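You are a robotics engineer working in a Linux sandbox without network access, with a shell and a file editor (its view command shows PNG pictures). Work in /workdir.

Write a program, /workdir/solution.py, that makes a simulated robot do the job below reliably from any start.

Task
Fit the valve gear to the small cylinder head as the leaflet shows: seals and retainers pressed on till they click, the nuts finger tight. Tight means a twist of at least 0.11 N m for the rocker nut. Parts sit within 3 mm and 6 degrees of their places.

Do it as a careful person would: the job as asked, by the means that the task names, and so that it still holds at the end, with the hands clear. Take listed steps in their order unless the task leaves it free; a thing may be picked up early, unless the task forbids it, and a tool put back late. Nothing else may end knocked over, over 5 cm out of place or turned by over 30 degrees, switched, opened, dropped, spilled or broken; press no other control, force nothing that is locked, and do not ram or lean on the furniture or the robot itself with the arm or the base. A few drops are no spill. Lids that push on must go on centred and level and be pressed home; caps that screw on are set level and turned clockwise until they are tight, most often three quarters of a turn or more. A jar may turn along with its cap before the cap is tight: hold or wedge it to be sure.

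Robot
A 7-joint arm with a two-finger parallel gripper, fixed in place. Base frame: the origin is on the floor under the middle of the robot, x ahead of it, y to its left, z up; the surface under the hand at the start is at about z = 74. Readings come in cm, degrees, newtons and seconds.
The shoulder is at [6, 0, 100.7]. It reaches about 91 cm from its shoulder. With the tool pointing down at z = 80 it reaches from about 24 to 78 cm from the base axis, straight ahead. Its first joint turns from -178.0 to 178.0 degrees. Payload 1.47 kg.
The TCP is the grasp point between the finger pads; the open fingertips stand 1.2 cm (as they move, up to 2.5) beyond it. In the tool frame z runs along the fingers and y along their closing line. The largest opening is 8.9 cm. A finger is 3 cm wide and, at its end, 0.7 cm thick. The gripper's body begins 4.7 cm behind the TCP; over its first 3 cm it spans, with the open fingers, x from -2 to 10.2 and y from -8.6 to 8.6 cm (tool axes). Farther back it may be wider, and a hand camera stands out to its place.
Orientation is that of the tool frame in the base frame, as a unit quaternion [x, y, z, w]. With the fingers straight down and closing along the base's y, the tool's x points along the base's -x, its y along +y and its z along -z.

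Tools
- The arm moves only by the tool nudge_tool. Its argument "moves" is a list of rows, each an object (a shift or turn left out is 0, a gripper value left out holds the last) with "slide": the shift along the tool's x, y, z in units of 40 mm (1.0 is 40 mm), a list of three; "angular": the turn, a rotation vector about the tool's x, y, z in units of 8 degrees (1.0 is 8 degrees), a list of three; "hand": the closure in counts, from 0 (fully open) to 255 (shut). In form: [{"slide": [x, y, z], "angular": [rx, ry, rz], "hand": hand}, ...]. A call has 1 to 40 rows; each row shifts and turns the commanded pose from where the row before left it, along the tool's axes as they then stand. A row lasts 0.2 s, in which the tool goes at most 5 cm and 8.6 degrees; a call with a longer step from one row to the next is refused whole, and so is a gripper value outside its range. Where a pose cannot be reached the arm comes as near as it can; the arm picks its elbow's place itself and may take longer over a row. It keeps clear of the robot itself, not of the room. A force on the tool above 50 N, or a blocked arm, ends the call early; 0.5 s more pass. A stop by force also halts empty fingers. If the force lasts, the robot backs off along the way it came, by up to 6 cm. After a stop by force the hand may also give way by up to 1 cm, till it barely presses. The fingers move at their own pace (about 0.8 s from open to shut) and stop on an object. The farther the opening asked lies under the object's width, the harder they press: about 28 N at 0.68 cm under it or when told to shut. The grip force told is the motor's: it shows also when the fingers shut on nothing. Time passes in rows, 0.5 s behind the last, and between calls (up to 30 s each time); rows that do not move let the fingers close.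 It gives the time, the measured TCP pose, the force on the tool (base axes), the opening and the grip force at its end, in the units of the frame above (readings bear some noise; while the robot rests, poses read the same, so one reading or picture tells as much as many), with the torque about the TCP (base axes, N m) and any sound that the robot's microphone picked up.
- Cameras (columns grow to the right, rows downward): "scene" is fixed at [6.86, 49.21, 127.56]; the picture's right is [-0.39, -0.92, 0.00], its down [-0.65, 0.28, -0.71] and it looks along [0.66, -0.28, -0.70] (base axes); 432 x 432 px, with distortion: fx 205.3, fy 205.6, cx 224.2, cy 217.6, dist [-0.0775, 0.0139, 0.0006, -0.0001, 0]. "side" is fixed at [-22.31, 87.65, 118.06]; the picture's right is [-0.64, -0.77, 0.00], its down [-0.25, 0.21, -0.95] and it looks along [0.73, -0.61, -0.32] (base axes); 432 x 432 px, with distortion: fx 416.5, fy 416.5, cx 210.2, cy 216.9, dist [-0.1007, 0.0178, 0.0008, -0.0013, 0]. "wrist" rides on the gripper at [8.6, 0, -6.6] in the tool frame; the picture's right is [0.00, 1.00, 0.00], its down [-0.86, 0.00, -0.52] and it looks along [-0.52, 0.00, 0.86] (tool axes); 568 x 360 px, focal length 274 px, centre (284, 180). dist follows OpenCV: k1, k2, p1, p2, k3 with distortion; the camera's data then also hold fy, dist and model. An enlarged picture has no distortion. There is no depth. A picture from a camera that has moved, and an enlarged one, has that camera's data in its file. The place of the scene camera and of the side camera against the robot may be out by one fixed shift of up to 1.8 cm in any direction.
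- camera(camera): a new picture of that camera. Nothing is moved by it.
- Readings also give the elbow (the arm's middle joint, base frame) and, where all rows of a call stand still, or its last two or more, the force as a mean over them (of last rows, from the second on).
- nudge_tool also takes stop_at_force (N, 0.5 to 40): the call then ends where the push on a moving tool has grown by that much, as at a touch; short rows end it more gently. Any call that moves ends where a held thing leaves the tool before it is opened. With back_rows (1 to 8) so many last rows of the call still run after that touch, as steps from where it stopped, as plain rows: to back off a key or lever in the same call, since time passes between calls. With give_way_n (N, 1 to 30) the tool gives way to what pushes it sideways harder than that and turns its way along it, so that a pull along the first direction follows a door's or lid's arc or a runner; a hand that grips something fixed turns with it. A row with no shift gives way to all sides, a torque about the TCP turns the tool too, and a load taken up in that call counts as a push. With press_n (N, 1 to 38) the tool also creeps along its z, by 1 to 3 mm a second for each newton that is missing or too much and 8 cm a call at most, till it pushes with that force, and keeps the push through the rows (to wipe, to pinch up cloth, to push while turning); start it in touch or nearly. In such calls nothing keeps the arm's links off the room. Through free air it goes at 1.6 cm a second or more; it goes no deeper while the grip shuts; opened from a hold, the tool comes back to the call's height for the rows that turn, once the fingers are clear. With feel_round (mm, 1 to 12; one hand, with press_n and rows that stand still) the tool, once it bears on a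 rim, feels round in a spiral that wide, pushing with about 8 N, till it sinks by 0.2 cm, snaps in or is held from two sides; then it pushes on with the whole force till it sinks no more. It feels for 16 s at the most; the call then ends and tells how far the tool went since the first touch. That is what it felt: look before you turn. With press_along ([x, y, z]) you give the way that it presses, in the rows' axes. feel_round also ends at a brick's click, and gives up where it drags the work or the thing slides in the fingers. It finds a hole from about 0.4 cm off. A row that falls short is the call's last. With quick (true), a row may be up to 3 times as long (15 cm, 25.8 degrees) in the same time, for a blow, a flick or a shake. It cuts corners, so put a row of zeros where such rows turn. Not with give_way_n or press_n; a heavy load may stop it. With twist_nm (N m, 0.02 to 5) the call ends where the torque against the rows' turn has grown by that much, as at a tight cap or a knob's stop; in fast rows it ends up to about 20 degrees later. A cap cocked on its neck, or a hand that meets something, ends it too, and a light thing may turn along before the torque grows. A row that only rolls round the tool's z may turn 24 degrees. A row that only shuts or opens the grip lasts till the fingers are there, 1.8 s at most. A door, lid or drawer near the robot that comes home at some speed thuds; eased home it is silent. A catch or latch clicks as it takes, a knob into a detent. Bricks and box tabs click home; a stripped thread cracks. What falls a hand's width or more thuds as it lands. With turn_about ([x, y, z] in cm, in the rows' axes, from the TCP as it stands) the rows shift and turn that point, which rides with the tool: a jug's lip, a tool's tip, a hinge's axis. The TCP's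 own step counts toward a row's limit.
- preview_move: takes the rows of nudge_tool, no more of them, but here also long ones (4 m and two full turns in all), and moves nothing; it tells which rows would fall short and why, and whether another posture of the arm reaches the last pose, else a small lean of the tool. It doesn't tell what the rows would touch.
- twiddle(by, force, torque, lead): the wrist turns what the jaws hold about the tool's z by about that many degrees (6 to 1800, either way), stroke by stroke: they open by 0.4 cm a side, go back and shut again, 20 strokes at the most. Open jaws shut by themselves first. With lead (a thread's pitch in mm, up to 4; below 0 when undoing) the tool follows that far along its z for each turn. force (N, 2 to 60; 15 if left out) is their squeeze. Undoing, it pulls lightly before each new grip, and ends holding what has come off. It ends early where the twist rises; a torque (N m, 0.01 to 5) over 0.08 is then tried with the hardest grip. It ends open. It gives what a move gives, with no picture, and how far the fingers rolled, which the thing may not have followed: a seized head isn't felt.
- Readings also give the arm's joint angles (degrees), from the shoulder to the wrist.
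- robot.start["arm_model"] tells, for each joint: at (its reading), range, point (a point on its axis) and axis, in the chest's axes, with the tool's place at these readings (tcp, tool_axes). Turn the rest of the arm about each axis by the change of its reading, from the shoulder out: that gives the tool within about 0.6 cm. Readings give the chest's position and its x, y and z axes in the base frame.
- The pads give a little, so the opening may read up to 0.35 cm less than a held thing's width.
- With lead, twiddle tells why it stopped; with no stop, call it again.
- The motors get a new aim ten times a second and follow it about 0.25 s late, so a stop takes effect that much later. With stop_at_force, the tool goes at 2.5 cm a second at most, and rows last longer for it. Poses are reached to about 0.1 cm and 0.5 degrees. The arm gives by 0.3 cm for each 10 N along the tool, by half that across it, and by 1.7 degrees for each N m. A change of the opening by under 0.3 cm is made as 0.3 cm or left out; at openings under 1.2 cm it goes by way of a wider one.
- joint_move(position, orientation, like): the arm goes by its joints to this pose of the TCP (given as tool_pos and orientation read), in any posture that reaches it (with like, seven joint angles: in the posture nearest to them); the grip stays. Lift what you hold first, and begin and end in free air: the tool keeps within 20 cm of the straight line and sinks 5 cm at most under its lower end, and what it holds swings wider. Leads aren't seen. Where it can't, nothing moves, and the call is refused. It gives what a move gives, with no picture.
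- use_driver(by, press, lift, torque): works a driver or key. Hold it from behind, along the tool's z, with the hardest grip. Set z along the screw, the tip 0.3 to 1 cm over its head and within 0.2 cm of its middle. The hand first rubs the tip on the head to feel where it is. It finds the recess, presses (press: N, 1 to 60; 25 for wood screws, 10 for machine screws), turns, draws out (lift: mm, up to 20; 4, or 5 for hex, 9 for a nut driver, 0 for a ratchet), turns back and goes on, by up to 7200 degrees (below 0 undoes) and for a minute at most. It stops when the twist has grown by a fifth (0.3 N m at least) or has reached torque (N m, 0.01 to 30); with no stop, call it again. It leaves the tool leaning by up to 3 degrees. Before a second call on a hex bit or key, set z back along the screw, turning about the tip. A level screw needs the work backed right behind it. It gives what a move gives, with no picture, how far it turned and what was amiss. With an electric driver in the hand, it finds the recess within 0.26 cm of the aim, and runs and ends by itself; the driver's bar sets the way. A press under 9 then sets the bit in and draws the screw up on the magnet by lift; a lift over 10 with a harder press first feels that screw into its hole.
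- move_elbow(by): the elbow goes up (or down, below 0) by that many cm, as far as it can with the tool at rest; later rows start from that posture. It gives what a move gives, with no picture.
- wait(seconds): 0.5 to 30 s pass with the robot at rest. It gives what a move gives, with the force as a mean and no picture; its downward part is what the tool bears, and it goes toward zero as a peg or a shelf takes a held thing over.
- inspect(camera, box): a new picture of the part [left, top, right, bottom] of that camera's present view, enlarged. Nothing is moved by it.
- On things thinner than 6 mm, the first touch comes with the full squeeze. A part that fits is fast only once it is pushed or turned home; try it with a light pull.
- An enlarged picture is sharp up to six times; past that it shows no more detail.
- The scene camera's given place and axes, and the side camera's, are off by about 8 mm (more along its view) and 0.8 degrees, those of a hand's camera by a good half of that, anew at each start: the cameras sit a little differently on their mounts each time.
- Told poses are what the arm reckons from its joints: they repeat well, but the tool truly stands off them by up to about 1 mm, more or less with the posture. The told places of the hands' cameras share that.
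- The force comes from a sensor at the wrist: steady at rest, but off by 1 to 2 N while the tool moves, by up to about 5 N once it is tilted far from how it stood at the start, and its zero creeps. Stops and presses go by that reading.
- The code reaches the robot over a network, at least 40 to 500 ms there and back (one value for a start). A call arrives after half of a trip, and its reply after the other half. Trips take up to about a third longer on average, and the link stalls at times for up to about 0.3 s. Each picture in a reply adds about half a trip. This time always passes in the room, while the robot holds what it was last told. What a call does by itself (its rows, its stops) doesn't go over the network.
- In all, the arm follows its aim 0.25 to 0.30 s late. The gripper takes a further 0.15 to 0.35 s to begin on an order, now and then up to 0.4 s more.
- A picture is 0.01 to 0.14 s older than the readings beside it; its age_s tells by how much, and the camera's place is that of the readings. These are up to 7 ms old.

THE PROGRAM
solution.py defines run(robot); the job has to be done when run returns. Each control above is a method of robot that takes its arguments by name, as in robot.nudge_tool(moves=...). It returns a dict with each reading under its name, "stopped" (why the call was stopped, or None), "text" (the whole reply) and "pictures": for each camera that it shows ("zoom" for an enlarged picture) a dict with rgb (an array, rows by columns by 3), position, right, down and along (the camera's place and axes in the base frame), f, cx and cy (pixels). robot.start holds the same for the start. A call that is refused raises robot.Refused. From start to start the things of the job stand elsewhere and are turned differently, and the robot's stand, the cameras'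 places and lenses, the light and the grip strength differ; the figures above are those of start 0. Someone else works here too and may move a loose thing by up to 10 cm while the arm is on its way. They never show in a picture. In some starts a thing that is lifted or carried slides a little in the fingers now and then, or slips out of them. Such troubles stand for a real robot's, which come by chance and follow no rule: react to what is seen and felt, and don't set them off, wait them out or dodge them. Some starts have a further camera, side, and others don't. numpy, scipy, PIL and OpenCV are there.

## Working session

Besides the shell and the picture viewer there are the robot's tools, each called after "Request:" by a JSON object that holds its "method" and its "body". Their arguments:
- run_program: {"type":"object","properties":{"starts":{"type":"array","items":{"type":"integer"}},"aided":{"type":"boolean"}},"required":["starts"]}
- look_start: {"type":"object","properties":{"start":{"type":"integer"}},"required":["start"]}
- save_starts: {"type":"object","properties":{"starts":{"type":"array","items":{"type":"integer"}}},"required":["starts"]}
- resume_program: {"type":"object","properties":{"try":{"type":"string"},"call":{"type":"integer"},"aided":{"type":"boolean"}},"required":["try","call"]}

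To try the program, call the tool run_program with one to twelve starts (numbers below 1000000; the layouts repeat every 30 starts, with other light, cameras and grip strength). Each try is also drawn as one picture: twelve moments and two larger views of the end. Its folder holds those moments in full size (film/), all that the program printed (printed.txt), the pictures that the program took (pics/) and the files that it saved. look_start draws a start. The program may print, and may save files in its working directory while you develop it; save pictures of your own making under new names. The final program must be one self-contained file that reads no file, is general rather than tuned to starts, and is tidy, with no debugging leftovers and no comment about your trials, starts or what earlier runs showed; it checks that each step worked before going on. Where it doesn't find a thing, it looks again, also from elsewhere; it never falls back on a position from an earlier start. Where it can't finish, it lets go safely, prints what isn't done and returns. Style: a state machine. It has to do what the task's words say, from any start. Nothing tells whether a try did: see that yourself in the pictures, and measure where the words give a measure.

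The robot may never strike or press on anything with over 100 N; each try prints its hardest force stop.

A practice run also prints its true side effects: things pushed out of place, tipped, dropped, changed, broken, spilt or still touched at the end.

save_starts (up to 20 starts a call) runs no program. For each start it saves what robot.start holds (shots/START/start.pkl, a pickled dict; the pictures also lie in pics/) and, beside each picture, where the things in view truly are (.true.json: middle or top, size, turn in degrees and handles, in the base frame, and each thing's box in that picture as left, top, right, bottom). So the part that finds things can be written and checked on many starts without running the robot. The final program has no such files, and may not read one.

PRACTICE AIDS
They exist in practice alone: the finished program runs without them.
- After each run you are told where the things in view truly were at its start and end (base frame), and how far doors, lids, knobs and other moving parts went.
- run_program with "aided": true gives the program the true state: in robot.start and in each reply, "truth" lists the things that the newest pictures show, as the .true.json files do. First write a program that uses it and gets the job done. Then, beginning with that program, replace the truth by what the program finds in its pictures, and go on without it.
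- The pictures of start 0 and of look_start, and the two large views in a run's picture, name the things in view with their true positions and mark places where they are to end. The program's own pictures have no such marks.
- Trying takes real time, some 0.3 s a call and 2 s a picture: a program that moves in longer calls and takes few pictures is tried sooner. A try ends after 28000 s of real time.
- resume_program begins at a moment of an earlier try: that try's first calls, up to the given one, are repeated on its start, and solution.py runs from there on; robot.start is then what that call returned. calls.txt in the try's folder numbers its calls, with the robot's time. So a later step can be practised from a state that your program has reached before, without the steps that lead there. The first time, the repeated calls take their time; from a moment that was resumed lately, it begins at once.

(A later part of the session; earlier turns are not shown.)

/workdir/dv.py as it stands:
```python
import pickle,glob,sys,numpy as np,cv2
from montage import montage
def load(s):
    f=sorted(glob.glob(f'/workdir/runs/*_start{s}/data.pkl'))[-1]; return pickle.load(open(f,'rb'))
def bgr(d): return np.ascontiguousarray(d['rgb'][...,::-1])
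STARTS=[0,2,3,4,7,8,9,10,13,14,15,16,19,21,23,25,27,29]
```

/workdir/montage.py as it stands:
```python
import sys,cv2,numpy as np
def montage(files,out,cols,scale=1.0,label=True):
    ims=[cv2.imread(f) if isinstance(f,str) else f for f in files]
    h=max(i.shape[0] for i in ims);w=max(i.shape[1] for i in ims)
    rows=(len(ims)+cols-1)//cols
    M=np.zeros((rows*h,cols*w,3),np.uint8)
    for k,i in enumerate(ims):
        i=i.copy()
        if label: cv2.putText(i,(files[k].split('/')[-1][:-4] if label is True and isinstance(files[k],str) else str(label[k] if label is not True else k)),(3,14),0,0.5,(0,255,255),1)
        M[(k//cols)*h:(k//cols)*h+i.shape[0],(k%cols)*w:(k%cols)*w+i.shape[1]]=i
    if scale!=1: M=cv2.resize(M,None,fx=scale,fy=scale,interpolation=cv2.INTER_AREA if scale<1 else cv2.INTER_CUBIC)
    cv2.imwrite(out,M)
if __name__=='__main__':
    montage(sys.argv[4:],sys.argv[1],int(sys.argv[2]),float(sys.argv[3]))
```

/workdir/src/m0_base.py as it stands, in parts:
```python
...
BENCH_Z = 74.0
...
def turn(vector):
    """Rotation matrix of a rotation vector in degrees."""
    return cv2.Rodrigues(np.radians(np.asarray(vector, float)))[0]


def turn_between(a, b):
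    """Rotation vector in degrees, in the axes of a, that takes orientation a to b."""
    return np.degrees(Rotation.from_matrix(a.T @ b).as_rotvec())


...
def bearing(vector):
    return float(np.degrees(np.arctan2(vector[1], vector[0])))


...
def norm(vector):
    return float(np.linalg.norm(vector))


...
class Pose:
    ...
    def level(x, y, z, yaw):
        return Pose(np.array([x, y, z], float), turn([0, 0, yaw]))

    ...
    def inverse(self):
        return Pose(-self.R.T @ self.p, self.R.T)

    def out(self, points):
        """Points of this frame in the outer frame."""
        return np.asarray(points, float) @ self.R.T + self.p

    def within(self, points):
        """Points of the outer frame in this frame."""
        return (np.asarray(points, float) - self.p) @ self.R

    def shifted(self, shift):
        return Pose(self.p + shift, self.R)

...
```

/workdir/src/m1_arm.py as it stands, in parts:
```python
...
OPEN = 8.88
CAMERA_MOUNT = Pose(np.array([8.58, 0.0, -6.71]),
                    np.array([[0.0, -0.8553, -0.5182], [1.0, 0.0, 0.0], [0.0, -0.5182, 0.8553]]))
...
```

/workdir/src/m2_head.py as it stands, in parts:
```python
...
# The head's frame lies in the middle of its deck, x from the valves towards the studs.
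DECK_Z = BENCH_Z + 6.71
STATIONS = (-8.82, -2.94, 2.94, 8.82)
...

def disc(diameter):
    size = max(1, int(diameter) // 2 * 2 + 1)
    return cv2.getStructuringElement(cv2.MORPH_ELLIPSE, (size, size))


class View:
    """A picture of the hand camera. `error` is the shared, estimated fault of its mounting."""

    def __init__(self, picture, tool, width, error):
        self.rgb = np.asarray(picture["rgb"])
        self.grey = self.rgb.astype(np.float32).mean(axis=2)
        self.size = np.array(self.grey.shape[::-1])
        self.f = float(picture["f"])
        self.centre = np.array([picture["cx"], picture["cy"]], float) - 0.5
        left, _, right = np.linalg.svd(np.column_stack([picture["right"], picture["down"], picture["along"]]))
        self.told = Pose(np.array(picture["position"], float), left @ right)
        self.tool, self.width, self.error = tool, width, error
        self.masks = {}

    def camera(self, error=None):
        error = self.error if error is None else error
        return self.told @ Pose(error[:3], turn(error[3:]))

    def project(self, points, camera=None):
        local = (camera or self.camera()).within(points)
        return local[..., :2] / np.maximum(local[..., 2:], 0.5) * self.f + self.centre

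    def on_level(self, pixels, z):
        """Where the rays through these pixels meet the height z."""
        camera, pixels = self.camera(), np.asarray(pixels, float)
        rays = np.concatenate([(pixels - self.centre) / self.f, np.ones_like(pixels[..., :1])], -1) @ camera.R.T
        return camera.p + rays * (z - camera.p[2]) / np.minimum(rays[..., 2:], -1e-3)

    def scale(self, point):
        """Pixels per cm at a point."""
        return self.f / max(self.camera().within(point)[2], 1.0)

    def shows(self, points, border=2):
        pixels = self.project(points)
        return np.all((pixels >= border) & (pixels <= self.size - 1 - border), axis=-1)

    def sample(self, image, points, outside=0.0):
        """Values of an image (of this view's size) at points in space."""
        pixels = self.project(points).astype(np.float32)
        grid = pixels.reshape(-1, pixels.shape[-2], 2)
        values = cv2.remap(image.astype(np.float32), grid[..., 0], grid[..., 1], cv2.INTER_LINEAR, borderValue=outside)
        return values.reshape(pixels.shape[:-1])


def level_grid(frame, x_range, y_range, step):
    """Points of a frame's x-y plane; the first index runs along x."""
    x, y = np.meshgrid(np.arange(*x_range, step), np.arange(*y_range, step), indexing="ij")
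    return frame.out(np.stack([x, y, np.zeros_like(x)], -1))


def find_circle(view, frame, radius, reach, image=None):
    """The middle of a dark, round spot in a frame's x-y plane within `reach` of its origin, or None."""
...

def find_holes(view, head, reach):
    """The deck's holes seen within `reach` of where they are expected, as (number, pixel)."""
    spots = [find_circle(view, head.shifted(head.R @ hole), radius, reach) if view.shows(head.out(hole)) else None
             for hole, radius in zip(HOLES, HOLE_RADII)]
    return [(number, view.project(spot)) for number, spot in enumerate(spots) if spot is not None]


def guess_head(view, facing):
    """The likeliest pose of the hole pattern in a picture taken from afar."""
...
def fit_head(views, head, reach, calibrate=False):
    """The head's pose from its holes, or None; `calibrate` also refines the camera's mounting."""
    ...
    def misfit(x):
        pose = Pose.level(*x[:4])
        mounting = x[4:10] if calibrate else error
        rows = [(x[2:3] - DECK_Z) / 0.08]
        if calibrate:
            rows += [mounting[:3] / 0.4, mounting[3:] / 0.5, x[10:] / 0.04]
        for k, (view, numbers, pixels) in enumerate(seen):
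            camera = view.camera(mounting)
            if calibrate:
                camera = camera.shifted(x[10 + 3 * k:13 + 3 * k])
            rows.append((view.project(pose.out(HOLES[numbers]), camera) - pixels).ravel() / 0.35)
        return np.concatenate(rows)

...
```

View /workdir/v/a.png

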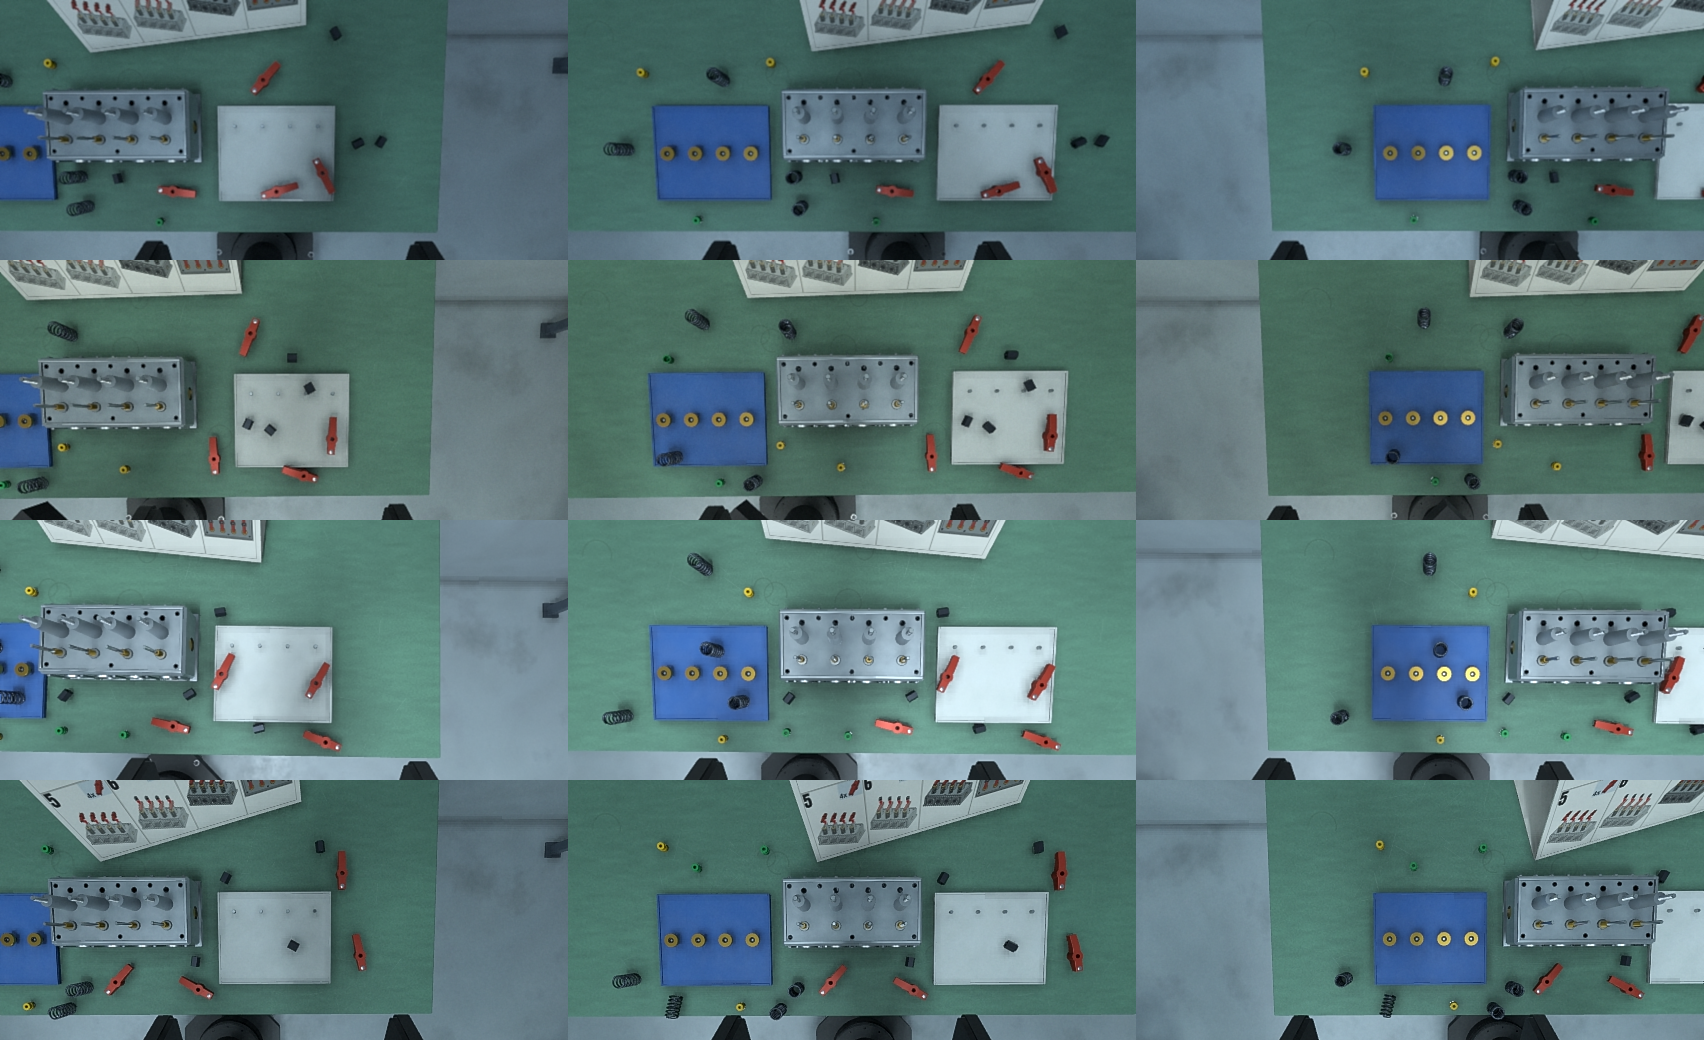

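```bash
cd /workdir; python3 - <<'EOF'
import re
s=open('src/m1_arm.py').read()
s=s.replace("np.array([8.58, 0.0, -6.71])","np.array([8.635, 0.0, -6.6])")
open('src/m1_arm.py','w').write(s)
s=open('src/m2_head.py').read()
a=s.index('DECK_Z = BENCH_Z'); b=s.index('def disc')
s=s[:a]+'''DECK_Z = BENCH_Z + 6.6
STATIONS = (-8.7, -2.9, 2.9, 8.7)
PORTS = ("EX", "IN", "IN", "EX")
STEM_X, STEM_TIP = -2.6, 5.8
STUD_X, STUD_TIP = 1.2, 7.8
HOLES = np.array([(-4.6, y, 0) for y in (-11.3, 0, 11.3)]
                 + [(4.6, y, 0) for y in (-11.3, -5.8, 0, 5.8, 11.3)]
                 + [(3.8, y, 0) for y in STATIONS])
HOLE_RADII = np.array([0.385] * 8 + [0.485] * 4)


'''+s[b:]
s=s.replace('''    def __init__(self, picture, tool, width, error):''','''    def __init__(self, picture, tool, width, error):''')
s=s.replace('''        left, _, right = np.linalg.svd(np.column_stack([picture["right"], picture["down"], picture["along"]]))
        self.told = Pose(np.array(picture["position"], float), left @ right)
''','')
s=s.replace("return self.told @ Pose(error[:3], turn(error[3:]))","return self.tool @ CAMERA_MOUNT @ Pose(error[:3], turn(error[3:]))")
s=s.replace("rows = [(x[2:3] - DECK_Z) / 0.08]","rows = [(x[2:3] - DECK_Z) / 0.04]").replace("mounting[:3] / 0.4, mounting[3:] / 0.5, x[10:] / 0.04","mounting[:3] / 0.5, mounting[3:] / 0.4, x[10:] / 0.03").replace(".ravel() / 0.35)",".ravel() / 0.2)")
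open('src/m2_head.py','w').write(s)
EOF
cat > t_head.py <<'EOF'
import sys,time,pickle,glob
from dv import *
np.set_printoptions(suppress=True,linewidth=200)
exec(''.join(open(f).read() for f in sorted(glob.glob('/workdir/src/m[0-4]_*.py'))))
def told(d):
    u,_,v=np.linalg.svd(np.c_[d['right'],d['down'],d['along']]); return Pose(np.array(d['position'],float),u@v)@CAMERA_MOUNT.inverse()
def views(s,err=None):
    D=load(s); err=np.zeros(6) if err is None else err
    pics={k:d for k,d in D.items() if isinstance(d,dict) and 'rgb' in d}
    T={k:told(d) for k,d in pics.items()}
    w=np.mean([T[k].R@turn_between(d['tool'][1],T[k].R) for k,d in pics.items()],0)
    b=np.mean([T[k].p-d['tool'][0] for k,d in pics.items()],0)
    return D,{k:View(d,Pose(T[k].p-b,turn(-w)@T[k].R),d['width'],err) for k,d in pics.items()}
def calibrated(s):
    p,y,err=pickle.load(open('/workdir/cals.pkl','rb'))[s]
    D,Vs=views(s,err.copy()); return D,Vs,Pose.level(*p,y)
if __name__=='__main__':
  cal={}
  for s in STARTS:
    D,Vs=views(s); t0=time.time(); err=Vs['s1'].error
    gp,gy=D['guess']
    g2=guess_head(Vs['s1'],gy)
    vs=[Vs[k] for k in ('s0','s1','s2','s1a','s1b','c0','c1','c2','front','ports') if k in D]
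    H=fit_head(vs[1:2],g2,0.6)
    H2=fit_head(vs,H or g2,0.9,True)
    if H2 is None: print(s,'FAIL',g2,H); continue
    res=[np.array([v.project(H2.out(HOLES[n]))-p for n,p in find_holes(v,H2,.3)]).reshape(-1,2)/v.scale(H2.p) for v in vs]
    print(s,H is not None,np.round(H2.p,2),round(H2.yaw,1),err.round(2),[len(find_holes(v,H2,.3)) for v in vs],[round(100*norm(r.mean(0))) if len(r) else -1 for r in res],round(time.time()-t0,1))
    cal[s]=(H2.p,H2.yaw,err.copy())
  pickle.dump(cal,open('cals.pkl','wb'))
EOF
python3 t_head.py
```

```text
0 True [49.99 19.99 80.58] -0.0 [-0.09 -0.18  0.34 -0.49 -0.44  0.08] [12, 12, 12, 3, 9, 9, 3, 8, 6] [2, 1, 3, 2, 1, 1, 2, 1, 3] 0.7
2 True [48.   21.14 80.57] 45.0 [-0.54  0.81 -0.33  0.39  0.13  0.38] [12, 12, 12, 3, 9, 0, 3, 1] [5, 2, 1, 1, 2, -1, 6, 1] 0.6
3 True [ 59.97 -19.98  80.59] 0.0 [-0.27  0.14  0.18 -0.12  0.26  0.  ] [12, 11, 12, 2, 12, 10, 12, 10] [1, 3, 2, 2, 2, 5, 2, 5] 0.6
4 True [64.94  4.94 80.58] -0.0 [ 0.12  0.22 -0.4   0.04 -0.5   0.01] [12, 12, 12, 3, 9, 10, 12, 12, 7, 2] [3, 11, 10, 2, 16, 2, 1, 3, 8, 3] 0.9
7 True [49.97  9.98 80.6 ] 0.0 [ 0.11 -0.02  0.89 -0.07 -0.33 -0.01] [12, 12, 12, 3, 9, 11, 12, 11, 3, 2] [0, 2, 1, 2, 1, 1, 2, 0, 1, 1] 0.8
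8 True [42.42 35.36 80.59] 45.0 [0.01 0.09 1.25 0.02 0.03 0.1 ] [12, 12, 12, 3, 9, 8, 3, 7] [4, 3, 4, 3, 1, 1, 3, 2] 0.7
9 True [ 24.75 -53.02  80.6 ] -45.0 [ 0.22  0.01  0.63 -0.22 -0.37 -0.58] [10, 12, 12, 3, 9, 9, 3, 8, 6] [2, 2, 7, 3, 3, 1, 2, 2, 0] 0.7
10 True [63.65  7.03 80.6 ] 45.0 [-0.04 -0.07 -0.34 -0.05  0.28 -0.02] [10, 12, 12, 12, 0, 12, 6] [2, 1, 1, 1, -1, 2, 1] 0.5
13 True [56.55 28.21 80.56] 45.0 [-0.16  0.12 -0.64  0.26 -0.11 -0.25] [12, 11, 12, 3, 9, 9, 3, 9, 6] [1, 4, 0, 2, 1, 2, 1, 3, 2] 0.7
14 True [42.56 35.25 80.57] 44.8 [-0.   -0.65 -0.02 -0.26  0.12  0.43] [12, 12, 12, 3, 9, 11, 12, 11, 3, 3] [6, 1, 6, 1, 1, 1, 2, 2, 2, 2] 0.8
15 True [44.98 24.97 80.57] -0.1 [0.04 0.13 0.19 0.53 0.01 0.01] [12, 12, 12, 3, 10, 11, 12, 11, 3, 3] [1, 4, 3, 1, 2, 3, 1, 2, 3, 2] 0.8
16 True [59.96 -0.01 80.62] -0.0 [-0.19  0.09 -0.05  0.12 -0.3  -0.13] [12, 12, 12, 3, 9, 10, 12, 10, 3, 3] [4, 2, 2, 2, 2, 0, 1, 1, 2, 1] 0.7
19 True [42.33 42.39 80.56] 45.1 [-0.03  0.32  0.31 -0.24  0.14 -0.21] [12, 11, 12, 3, 9, 10, 12, 10, 3, 3] [8, 1, 8, 2, 2, 1, 2, 2, 2, 2] 0.7
21 True [ 59.98 -15.07  80.59] -0.1 [ 0.01  0.37  0.83 -0.19 -0.35 -0.08] [12, 12, 12, 3, 9, 10, 12, 10] [2, 1, 4, 2, 1, 2, 0, 1] 0.6
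23 True [54.95  5.06 80.58] 0.1 [ 0.13 -0.03 -1.12  0.47 -0.38  0.23] [12, 12, 12, 3, 9, 11, 12, 11, 3, 3] [3, 2, 2, 2, 1, 1, 2, 1, 2, 1] 0.8
25 True [42.38 42.38 80.58] 45.0 [-0.03  0.3   0.07 -0.07  0.18 -0.16] [12, 12, 12, 3, 9, 10, 12, 10, 3, 3] [3, 1, 2, 2, 2, 1, 2, 1, 1, 1] 0.7
27 True [39.94 29.29 80.63] 0.1 [ 0.01 -0.07 -0.18 -0.21 -0.25  0.01] [12, 12, 10, 3, 9, 0, 12, 0, 3, 3] [3, 2, 2, 1, 0, -1, 4, -1, 5, 5] 0.6
29 True [56.51 21.13 80.62] 44.9 [-0.12  0.32 -0.37  0.3  -0.19 -0.17] [12, 12, 12, 3, 9, 10, 12, 10, 3, 3] [2, 2, 5, 2, 3, 1, 6, 1, 3, 3] 0.8
```

```bash
cd /workdir; python3 - <<'EOF'
s=open('src/m2_head.py').read()
a=s.index('def find_holes')
s=s[:a]+'''def guess_head(view, near, reach, swing):
    """The likeliest pose of the hole pattern within `reach` and `swing` of a pose, or None."""
    step, edge = 0.2, 64
    half = reach + edge * step
    grid = level_grid(Pose.level(*near.p[:2], DECK_Z, 0), (-half, half), (-half, half), step)
    deck = view.sample(view.grey, grid)
    around = cv2.morphologyEx(deck, cv2.MORPH_CLOSE, disc(1.5 / step))
    spots = np.clip(1 - deck / np.maximum(around, 20), 0, 0.5) * (around > 20)
    spots = cv2.dilate(cv2.GaussianBlur(spots, (0, 0), 1.0), disc(3)) - 1.5 * cv2.GaussianBlur(spots, (0, 0), 5.0)
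    best, size = (1.2, None), len(spots) - 2 * edge
    for yaw in near.yaw + np.arange(-swing, swing + 0.1, 1.5):
        shifts = np.rint(HOLES @ turn([0, 0, yaw]).T / step).astype(int) + edge
        score = sum(spots[i:i + size, j:j + size] for i, j, _ in shifts)
        i, j = np.unravel_index(score.argmax(), score.shape)
        if score[i, j] > best[0]:
            best = score[i, j], Pose.level(*grid[i + edge, j + edge], yaw)
    return best[1]


def find_holes(view, head):
    """The numbers and pixels of the deck's holes that a view shows near their expected places."""
    spots = {number: find_circle(view, head.shifted(head.R @ hole), radius, 0.4)
             for number, (hole, radius) in enumerate(zip(HOLES, HOLE_RADII)) if view.shows(head.out(hole))}
    numbers = [number for number, spot in spots.items() if spot is not None]
    return numbers, np.array([view.project(spots[number]) for number in numbers])


def fit_head(views, head, calibrate=False):
    """The head's pose from its holes, or None; `calibrate` also refines the camera's mounting."""
    error = views[0].error
    seen = []
    for view in views:
        holes = find_holes(view, head)
        if len(holes[0]) < 6:
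            holes = max(holes, find_holes(view, guess_head(view, head, 3.0, 3.0) or head), key=lambda h: len(h[0]))
        if len(holes[0]) >= 3:
            seen.append((view, *holes))
    if len(seen) < (3 if calibrate else 1):
        return None

    def misfit(x):
        pose, mounting = Pose.level(*x[:4]), x[4:10] if calibrate else error
        rows = [(x[2:3] - DECK_Z) / 0.04]
        if calibrate:
            rows += [mounting[:3] / 0.5, mounting[3:] / 0.4, x[10:] / 0.03]
        for k, (view, numbers, pixels) in enumerate(seen):
            camera = view.camera(mounting).shifted(x[10 + 3 * k:13 + 3 * k] if calibrate else 0)
            rows.append((view.project(pose.out(HOLES[numbers]), camera) - pixels).ravel() / 0.2)
        return np.concatenate(rows)

    start = np.r_[head.p, head.yaw, error, np.zeros(3 * len(seen))] if calibrate else np.r_[head.p, head.yaw]
    fit = least_squares(misfit, least_squares(misfit, start).x, loss="soft_l1", f_scale=2.0)
    head = Pose.level(*fit.x[:4])
    if calibrate:
        error[:] = fit.x[4:10]
    off = np.concatenate([np.linalg.norm(view.on_level(pixels, head.p[2]) - head.out(HOLES[numbers]), axis=1)
                          for view, numbers, pixels in seen])
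    return head if np.percentile(off, 75) < 0.2 else None

'''
open('src/m2_head.py','w').write(s)
s=open('t_head.py').read()
a=s.index("    g2=guess_head")
s=s[:a]+'''    ov=Vs['over']; g2=guess_head(ov,Pose.level(*ov.on_level(ov.size/2,DECK_Z),bearing(ov.tool.p)),47,99)
    vs=[Vs[k] for k in ('s0','s1','s2','s1a','s1b','c0','c1','c2','front','ports') if k in D]
    H2=fit_head(vs,g2,True)
    if H2 is None: print(s,'FAIL',g2); continue
    hs=[find_holes(v,H2) for v in vs]
    res=[(v.project(H2.out(HOLES[n]))-p.reshape(-1,2))/v.scale(H2.p) for v,(n,p) in zip(vs,hs)]
    print(s,np.round(H2.p,2),round(H2.yaw,1),err.round(2),[len(n) for n,_ in hs],[round(100*norm(r.mean(0))) if len(r) else -1 for r in res],round(time.time()-t0,1))
    cal[s]=(H2.p,H2.yaw,err.copy())
  pickle.dump(cal,open('cals.pkl','wb'))
'''
open('t_head.py','w').write(s)
EOF
python3 t_head.py | cut -c1-150
cat > t_ortho.py <<'EOF'
from t_head import *
ims=[]
for s in (0,2,9,23,4,14):
    D,Vs,H=calibrated(s); B=Pose.level(*H.p[:2],74.8,H.yaw)
    g=level_grid(B,(-25,45),(-62,62),0.15)
    im=np.zeros(g.shape,np.float32)
    for k,(a,b) in zip(('s0','s1','s2'),((-62,-13),(-13,13),(13,62))):
        v=Vs[k]; o=np.stack([v.sample(v.rgb[...,c],g) for c in (2,1,0)],-1); y=B.within(g)[...,1]; m=(y>=a)&(y<b); im[m]=o[m]
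    im=im[::-1,::-1].astype(np.uint8).copy()
    for x in range(-20,45,10): cv2.line(im,(0,int((45-x)/.15)),(8,int((45-x)/.15)),(0,255,255)); cv2.putText(im,str(x),(10,int((45-x)/.15)),0,.4,(0,255,255))
    for y in range(-60,61,10): cv2.line(im,(int((62-y)/.15),0),(int((62-y)/.15),8),(0,255,255)); cv2.putText(im,str(y),(int((62-y)/.15),20),0,.4,(0,255,255))
    ims.append(im)
montage(ims,'v/a.png',2,1,False)
EOF
python3 t_ortho.py
```

```text
0 [49.99 19.99 80.59] -0.0 [-0.09 -0.17  0.34 -0.48 -0.43  0.08] [12, 12, 12, 3, 9, 9, 3, 8, 6] [2, 1, 2, 2, 1, 1, 2, 1, 3] 0.4
2 [49.48 21.17 80.58] 45.0 [ 0.46 -0.36 -0.49  0.27  0.15  0.38] [12, 12, 12, 3, 9, 9, 3, 9] [3, 2, 3, 2, 2, 1, 2, 1] 0.4
3 [ 59.97 -19.98  80.59] 0.0 [-0.27  0.14  0.18 -0.12  0.26  0.  ] [12, 11, 12, 3, 12, 10, 12, 10] [1, 3, 2, 2, 2, 4, 2, 5] 0.4
4 [64.94  4.94 80.58] 0.0 [ 0.09  0.22 -0.38  0.05 -0.45  0.02] [12, 12, 12, 3, 9, 11, 12, 12, 7, 2] [5, 10, 9, 2, 17, 2, 2, 4, 8, 3] 0.4
7 [49.97  9.98 80.6 ] 0.0 [ 0.11 -0.02  0.88 -0.07 -0.33 -0.01] [12, 12, 12, 3, 9, 11, 12, 10, 3, 2] [0, 2, 1, 2, 1, 1, 2, 1, 1, 1] 0.4
8 [42.41 35.37 80.59] 45.0 [0.02 0.09 1.24 0.   0.02 0.11] [12, 12, 12, 3, 9, 8, 3, 7] [4, 3, 3, 4, 2, 1, 4, 2] 0.3
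9 [ 24.75 -53.02  80.6 ] -45.0 [ 0.22  0.02  0.63 -0.21 -0.37 -0.58] [10, 12, 12, 3, 9, 9, 3, 8, 6] [2, 2, 7, 3, 3, 1, 2, 2, 0] 0.4
10 [63.65  7.03 80.6 ] 44.9 [-0.04 -0.06 -0.35 -0.05  0.28 -0.02] [10, 12, 12, 12, 0, 12, 6] [2, 1, 2, 1, -1, 2, 1] 0.3
13 FAIL Pose(p=array([48.15842389, 36.03817253, 80.6       ]), R=array([[ 0.71695771, -0.69711666,  0.        ],
       [ 0.69711666,  0.71695771,  0.        ],
       [ 0.        ,  0.        ,  1.        ]]))
14 [42.56 35.25 80.57] 44.8 [-0.   -0.65 -0.02 -0.26  0.12  0.43] [12, 12, 12, 3, 9, 11, 12, 11, 3, 3] [6, 1, 6, 1, 1, 1, 2, 2, 2, 2] 0.4
15 [44.97 24.97 80.57] -0.1 [0.04 0.12 0.19 0.52 0.01 0.01] [12, 12, 12, 3, 10, 11, 12, 11, 3, 3] [1, 4, 3, 1, 2, 3, 1, 2, 3, 2] 0.4
16 [59.96 -0.01 80.62] -0.0 [-0.19  0.09 -0.05  0.12 -0.3  -0.13] [12, 12, 12, 3, 9, 10, 12, 10, 3, 3] [4, 2, 2, 2, 2, 0, 1, 1, 2, 1] 0.4
19 [42.33 42.39 80.56] 45.1 [-0.03  0.32  0.31 -0.24  0.14 -0.21] [12, 11, 12, 3, 9, 10, 12, 10, 3, 3] [8, 1, 8, 2, 2, 1, 2, 2, 2, 2] 0.5
21 [ 59.98 -15.07  80.59] -0.1 [ 0.01  0.37  0.82 -0.19 -0.35 -0.08] [12, 12, 12, 3, 9, 10, 12, 10] [1, 1, 3, 2, 1, 2, 1, 1] 0.4
23 [54.95  5.06 80.58] 0.1 [ 0.11 -0.03 -1.12  0.46 -0.36  0.23] [12, 12, 12, 3, 9, 11, 12, 11, 3, 3] [2, 2, 3, 2, 1, 1, 3, 1, 2, 1] 0.4
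25 [42.38 42.38 80.58] 45.0 [-0.03  0.3   0.07 -0.07  0.17 -0.16] [12, 12, 12, 3, 9, 10, 12, 10, 3, 3] [3, 1, 2, 2, 2, 1, 2, 1, 1, 1] 0.4
27 [39.92 30.   80.63] 0.1 [-0.69 -0.09 -0.19 -0.26 -0.26 -0.  ] [12, 12, 10, 3, 9, 12, 12, 10, 3, 3] [4, 2, 2, 1, 1, 2, 3, 3, 5, 6] 0.4
29 [56.51 21.13 80.62] 44.9 [-0.12  0.32 -0.37  0.3  -0.18 -0.16] [12, 12, 12, 3, 9, 10, 12, 10, 3, 3] [2, 2, 5, 2, 3, 1, 6, 1, 3, 3] 0.5
```

View /workdir/v/a.png

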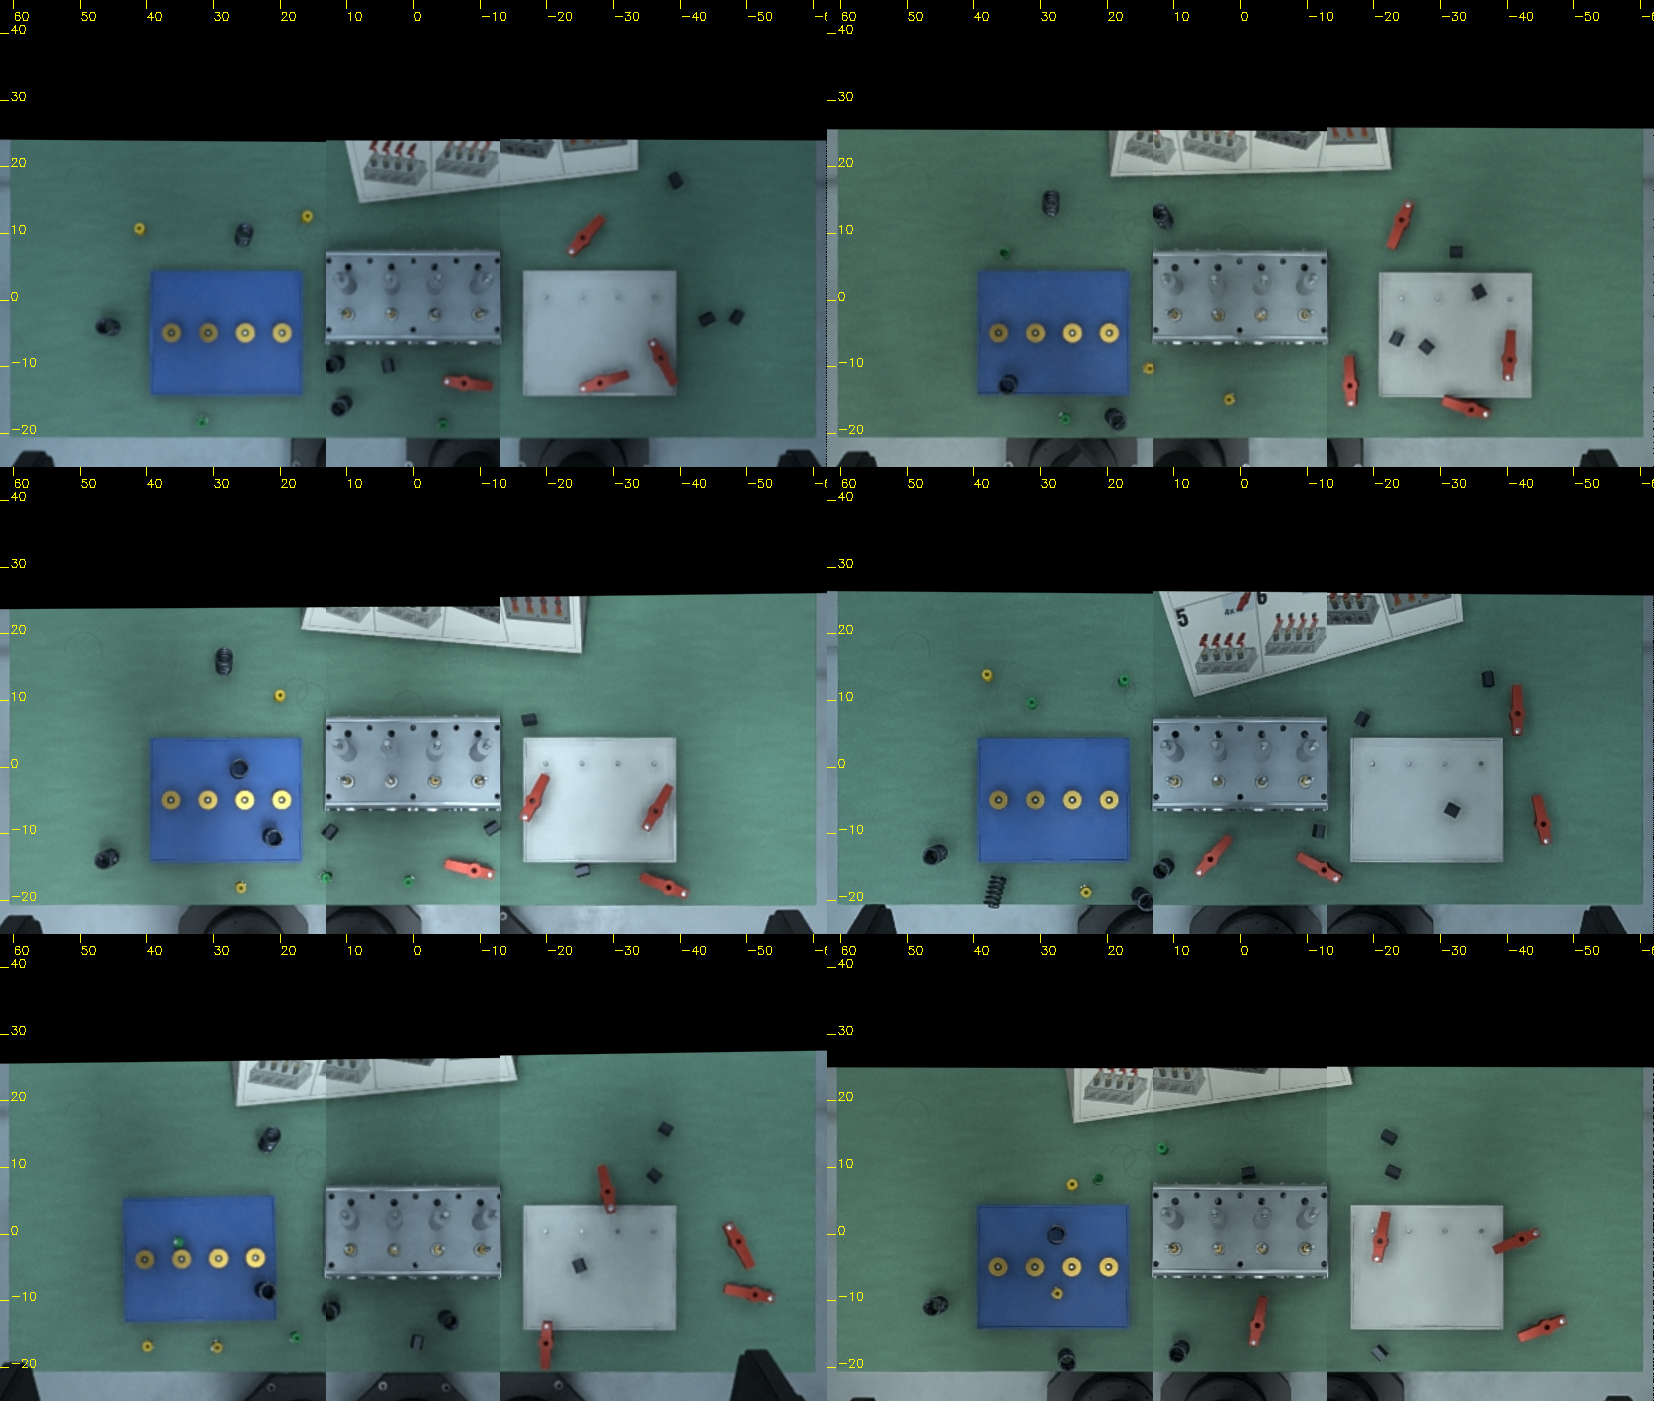

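```bash
cd /workdir; cat > t_close.py <<'EOF'
from t_head import *
import sys
key=sys.argv[1].split(','); N=int(sys.argv[2]); ims=[];lab=[]
for s in STARTS:
    D=load(s)
    for k,d in D.items():
        if isinstance(d,dict) and 'part' in d and any(a in d['part']['name'] for a in key):
            ims.append((s,k,d))
print(len(ims),ims[0][2]['part'])
rng=np.random.default_rng(int(sys.argv[3]) if len(sys.argv)>3 else 0)
must=[i for i in ims if i[0] in (2,7,8,14,16,25)]
sel=must[:N] if 'seal' in key[0] else [ims[i] for i in rng.permutation(len(ims))[:N]]
out=[]
for s,k,d in sel:
    v=calibrated(s)[1][k]; c=v.project(np.array(d['part']['centre'])); h=int(v.scale(np.array(d['part']['centre']))*float(sys.argv[4]))
    im=cv2.getRectSubPix(bgr(d),(2*h,2*h),tuple(map(float,c))); out.append(cv2.resize(im,(170,170))); lab.append(f'{s} {k}')
montage(out,'v/a.png',8,1,lab)
EOF
python3 t_close.py seal 24 0 1.6; cp v/a.png v/b.png; python3 t_close.py nut,spring 24 0 3; python3 -c "
import cv2,numpy as np
cv2.imwrite('/workdir/v/a.png',np.vstack([cv2.imread('/workdir/v/b.png'),cv2.imread('/workdir/v/a.png')]))"
```

```text
52 {'name': 'stem seal', 'centre': [62.4, 35.9, 74.7], 'size': [1.6, 1.6, 1.4], 'yaw': 154.0, 'tilt': 0, 'foot_top_z': [74.0, 75.3]}
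127 {'name': 'rocker nut', 'centre': [47.1, -24.1, 74.8], 'size': [1.6, 1.8, 2.0], 'yaw': -164.0, 'tilt': 90, 'foot_top_z': [74.0, 75.6]}
```

View /workdir/v/a.png

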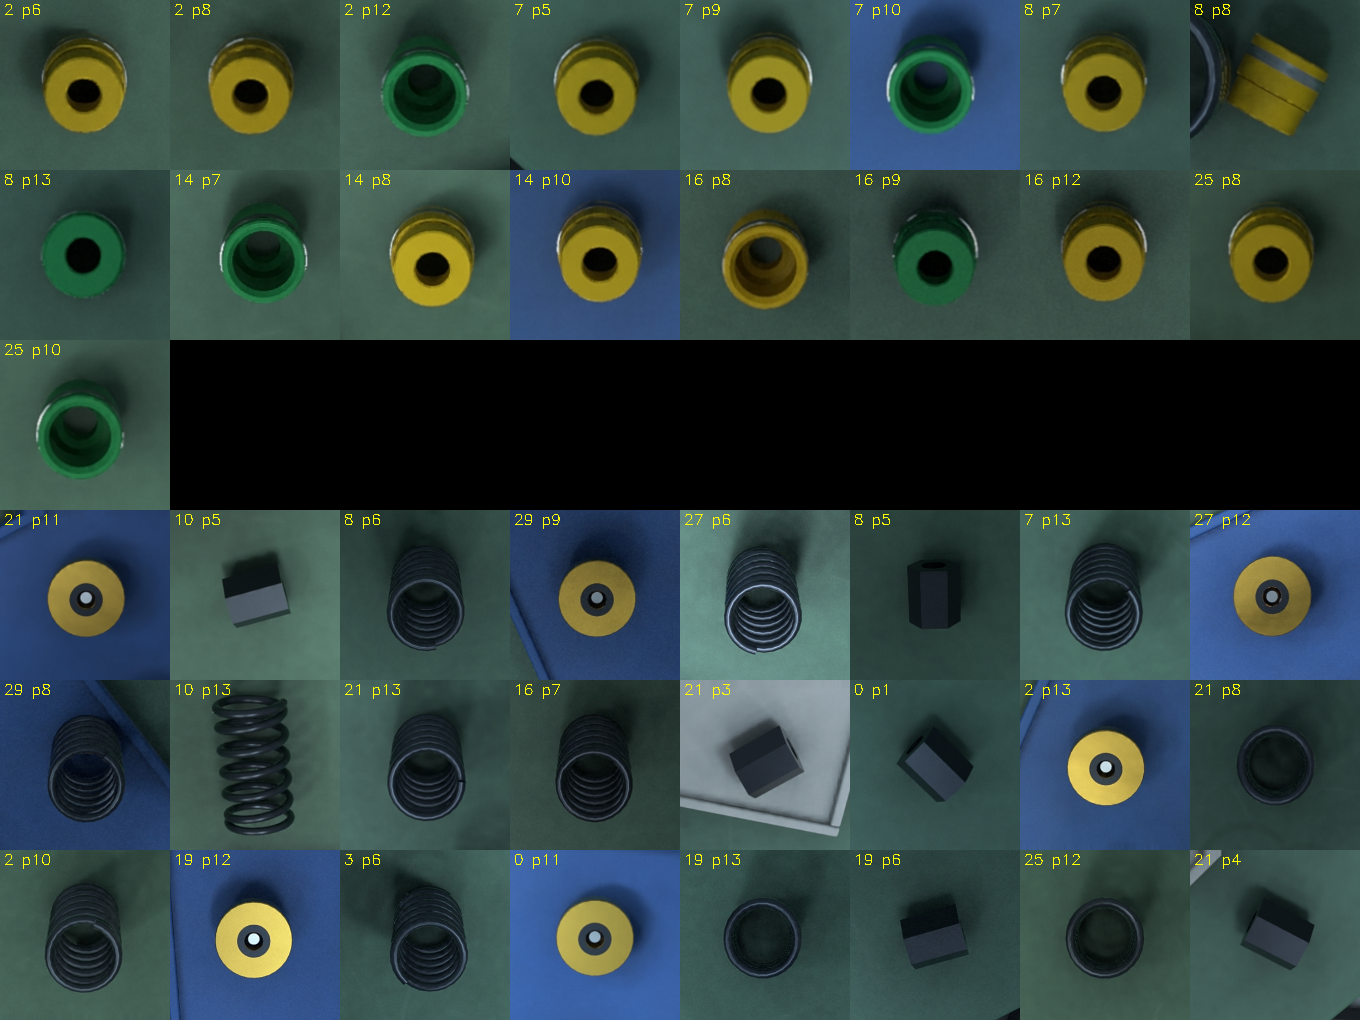

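```bash
cd /workdir; cat > t_close2.py <<'EOF'
from t_head import *
out=[];lab=[]
for s in STARTS:
    D,Vs,H=calibrated(s)
    for k,d in D.items():
        if isinstance(d,dict) and 'part' in d and 'arm' in d['part']['name'] and (d['part']['tilt']>2 or (s in (0,) )):
            v=Vs[k]; c=v.project(np.array(d['part']['centre'])); h=int(v.scale(np.array(d['part']['centre']))*4.8)
            im=cv2.getRectSubPix(bgr(d),(2*h,2*h),tuple(map(float,c))); out.append(cv2.resize(im,(260,260))); lab.append(f"{s} {k} t{d['part']['tilt']} {d['part']['foot_top_z']}")
print(len(out)); montage(out[:18],'v/a.png',6,1,lab)
EOF
python3 t_close2.py
```

```text
Traceback (most recent call last):
  File "/workdir/t_close2.py", line 4, in <module>
    D,Vs,H=calibrated(s)
           ~~~~~~~~~~^^^
  File "/workdir/t_head.py", line 15, in calibrated
    p,y,err=pickle.load(open('/workdir/cals.pkl','rb'))[s]
            ~~~~~~~~~~~~~~~~~~~~~~~~~~~~~~~~~~~~~~~~~~~^^^
KeyError: 13
```

View /workdir/v/a.png

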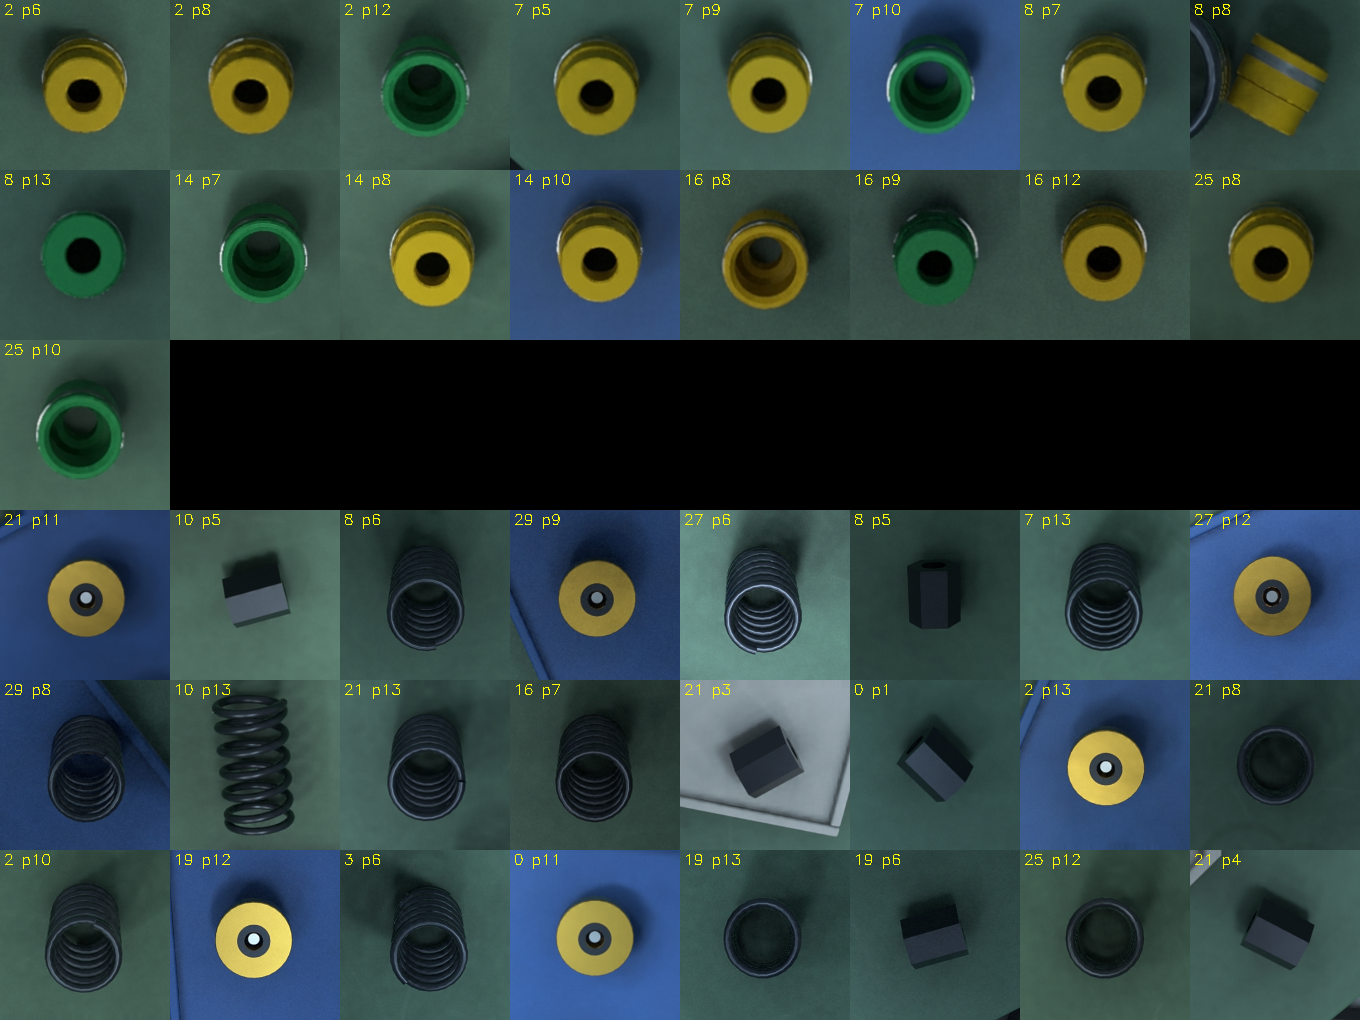

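```bash
cd /workdir; sed -i "s/ov=Vs\['over'\]/ov=Vs['s1']/" t_head.py; python3 t_head.py | grep -c FAIL; python3 t_close2.py
```

```text
0
19
```

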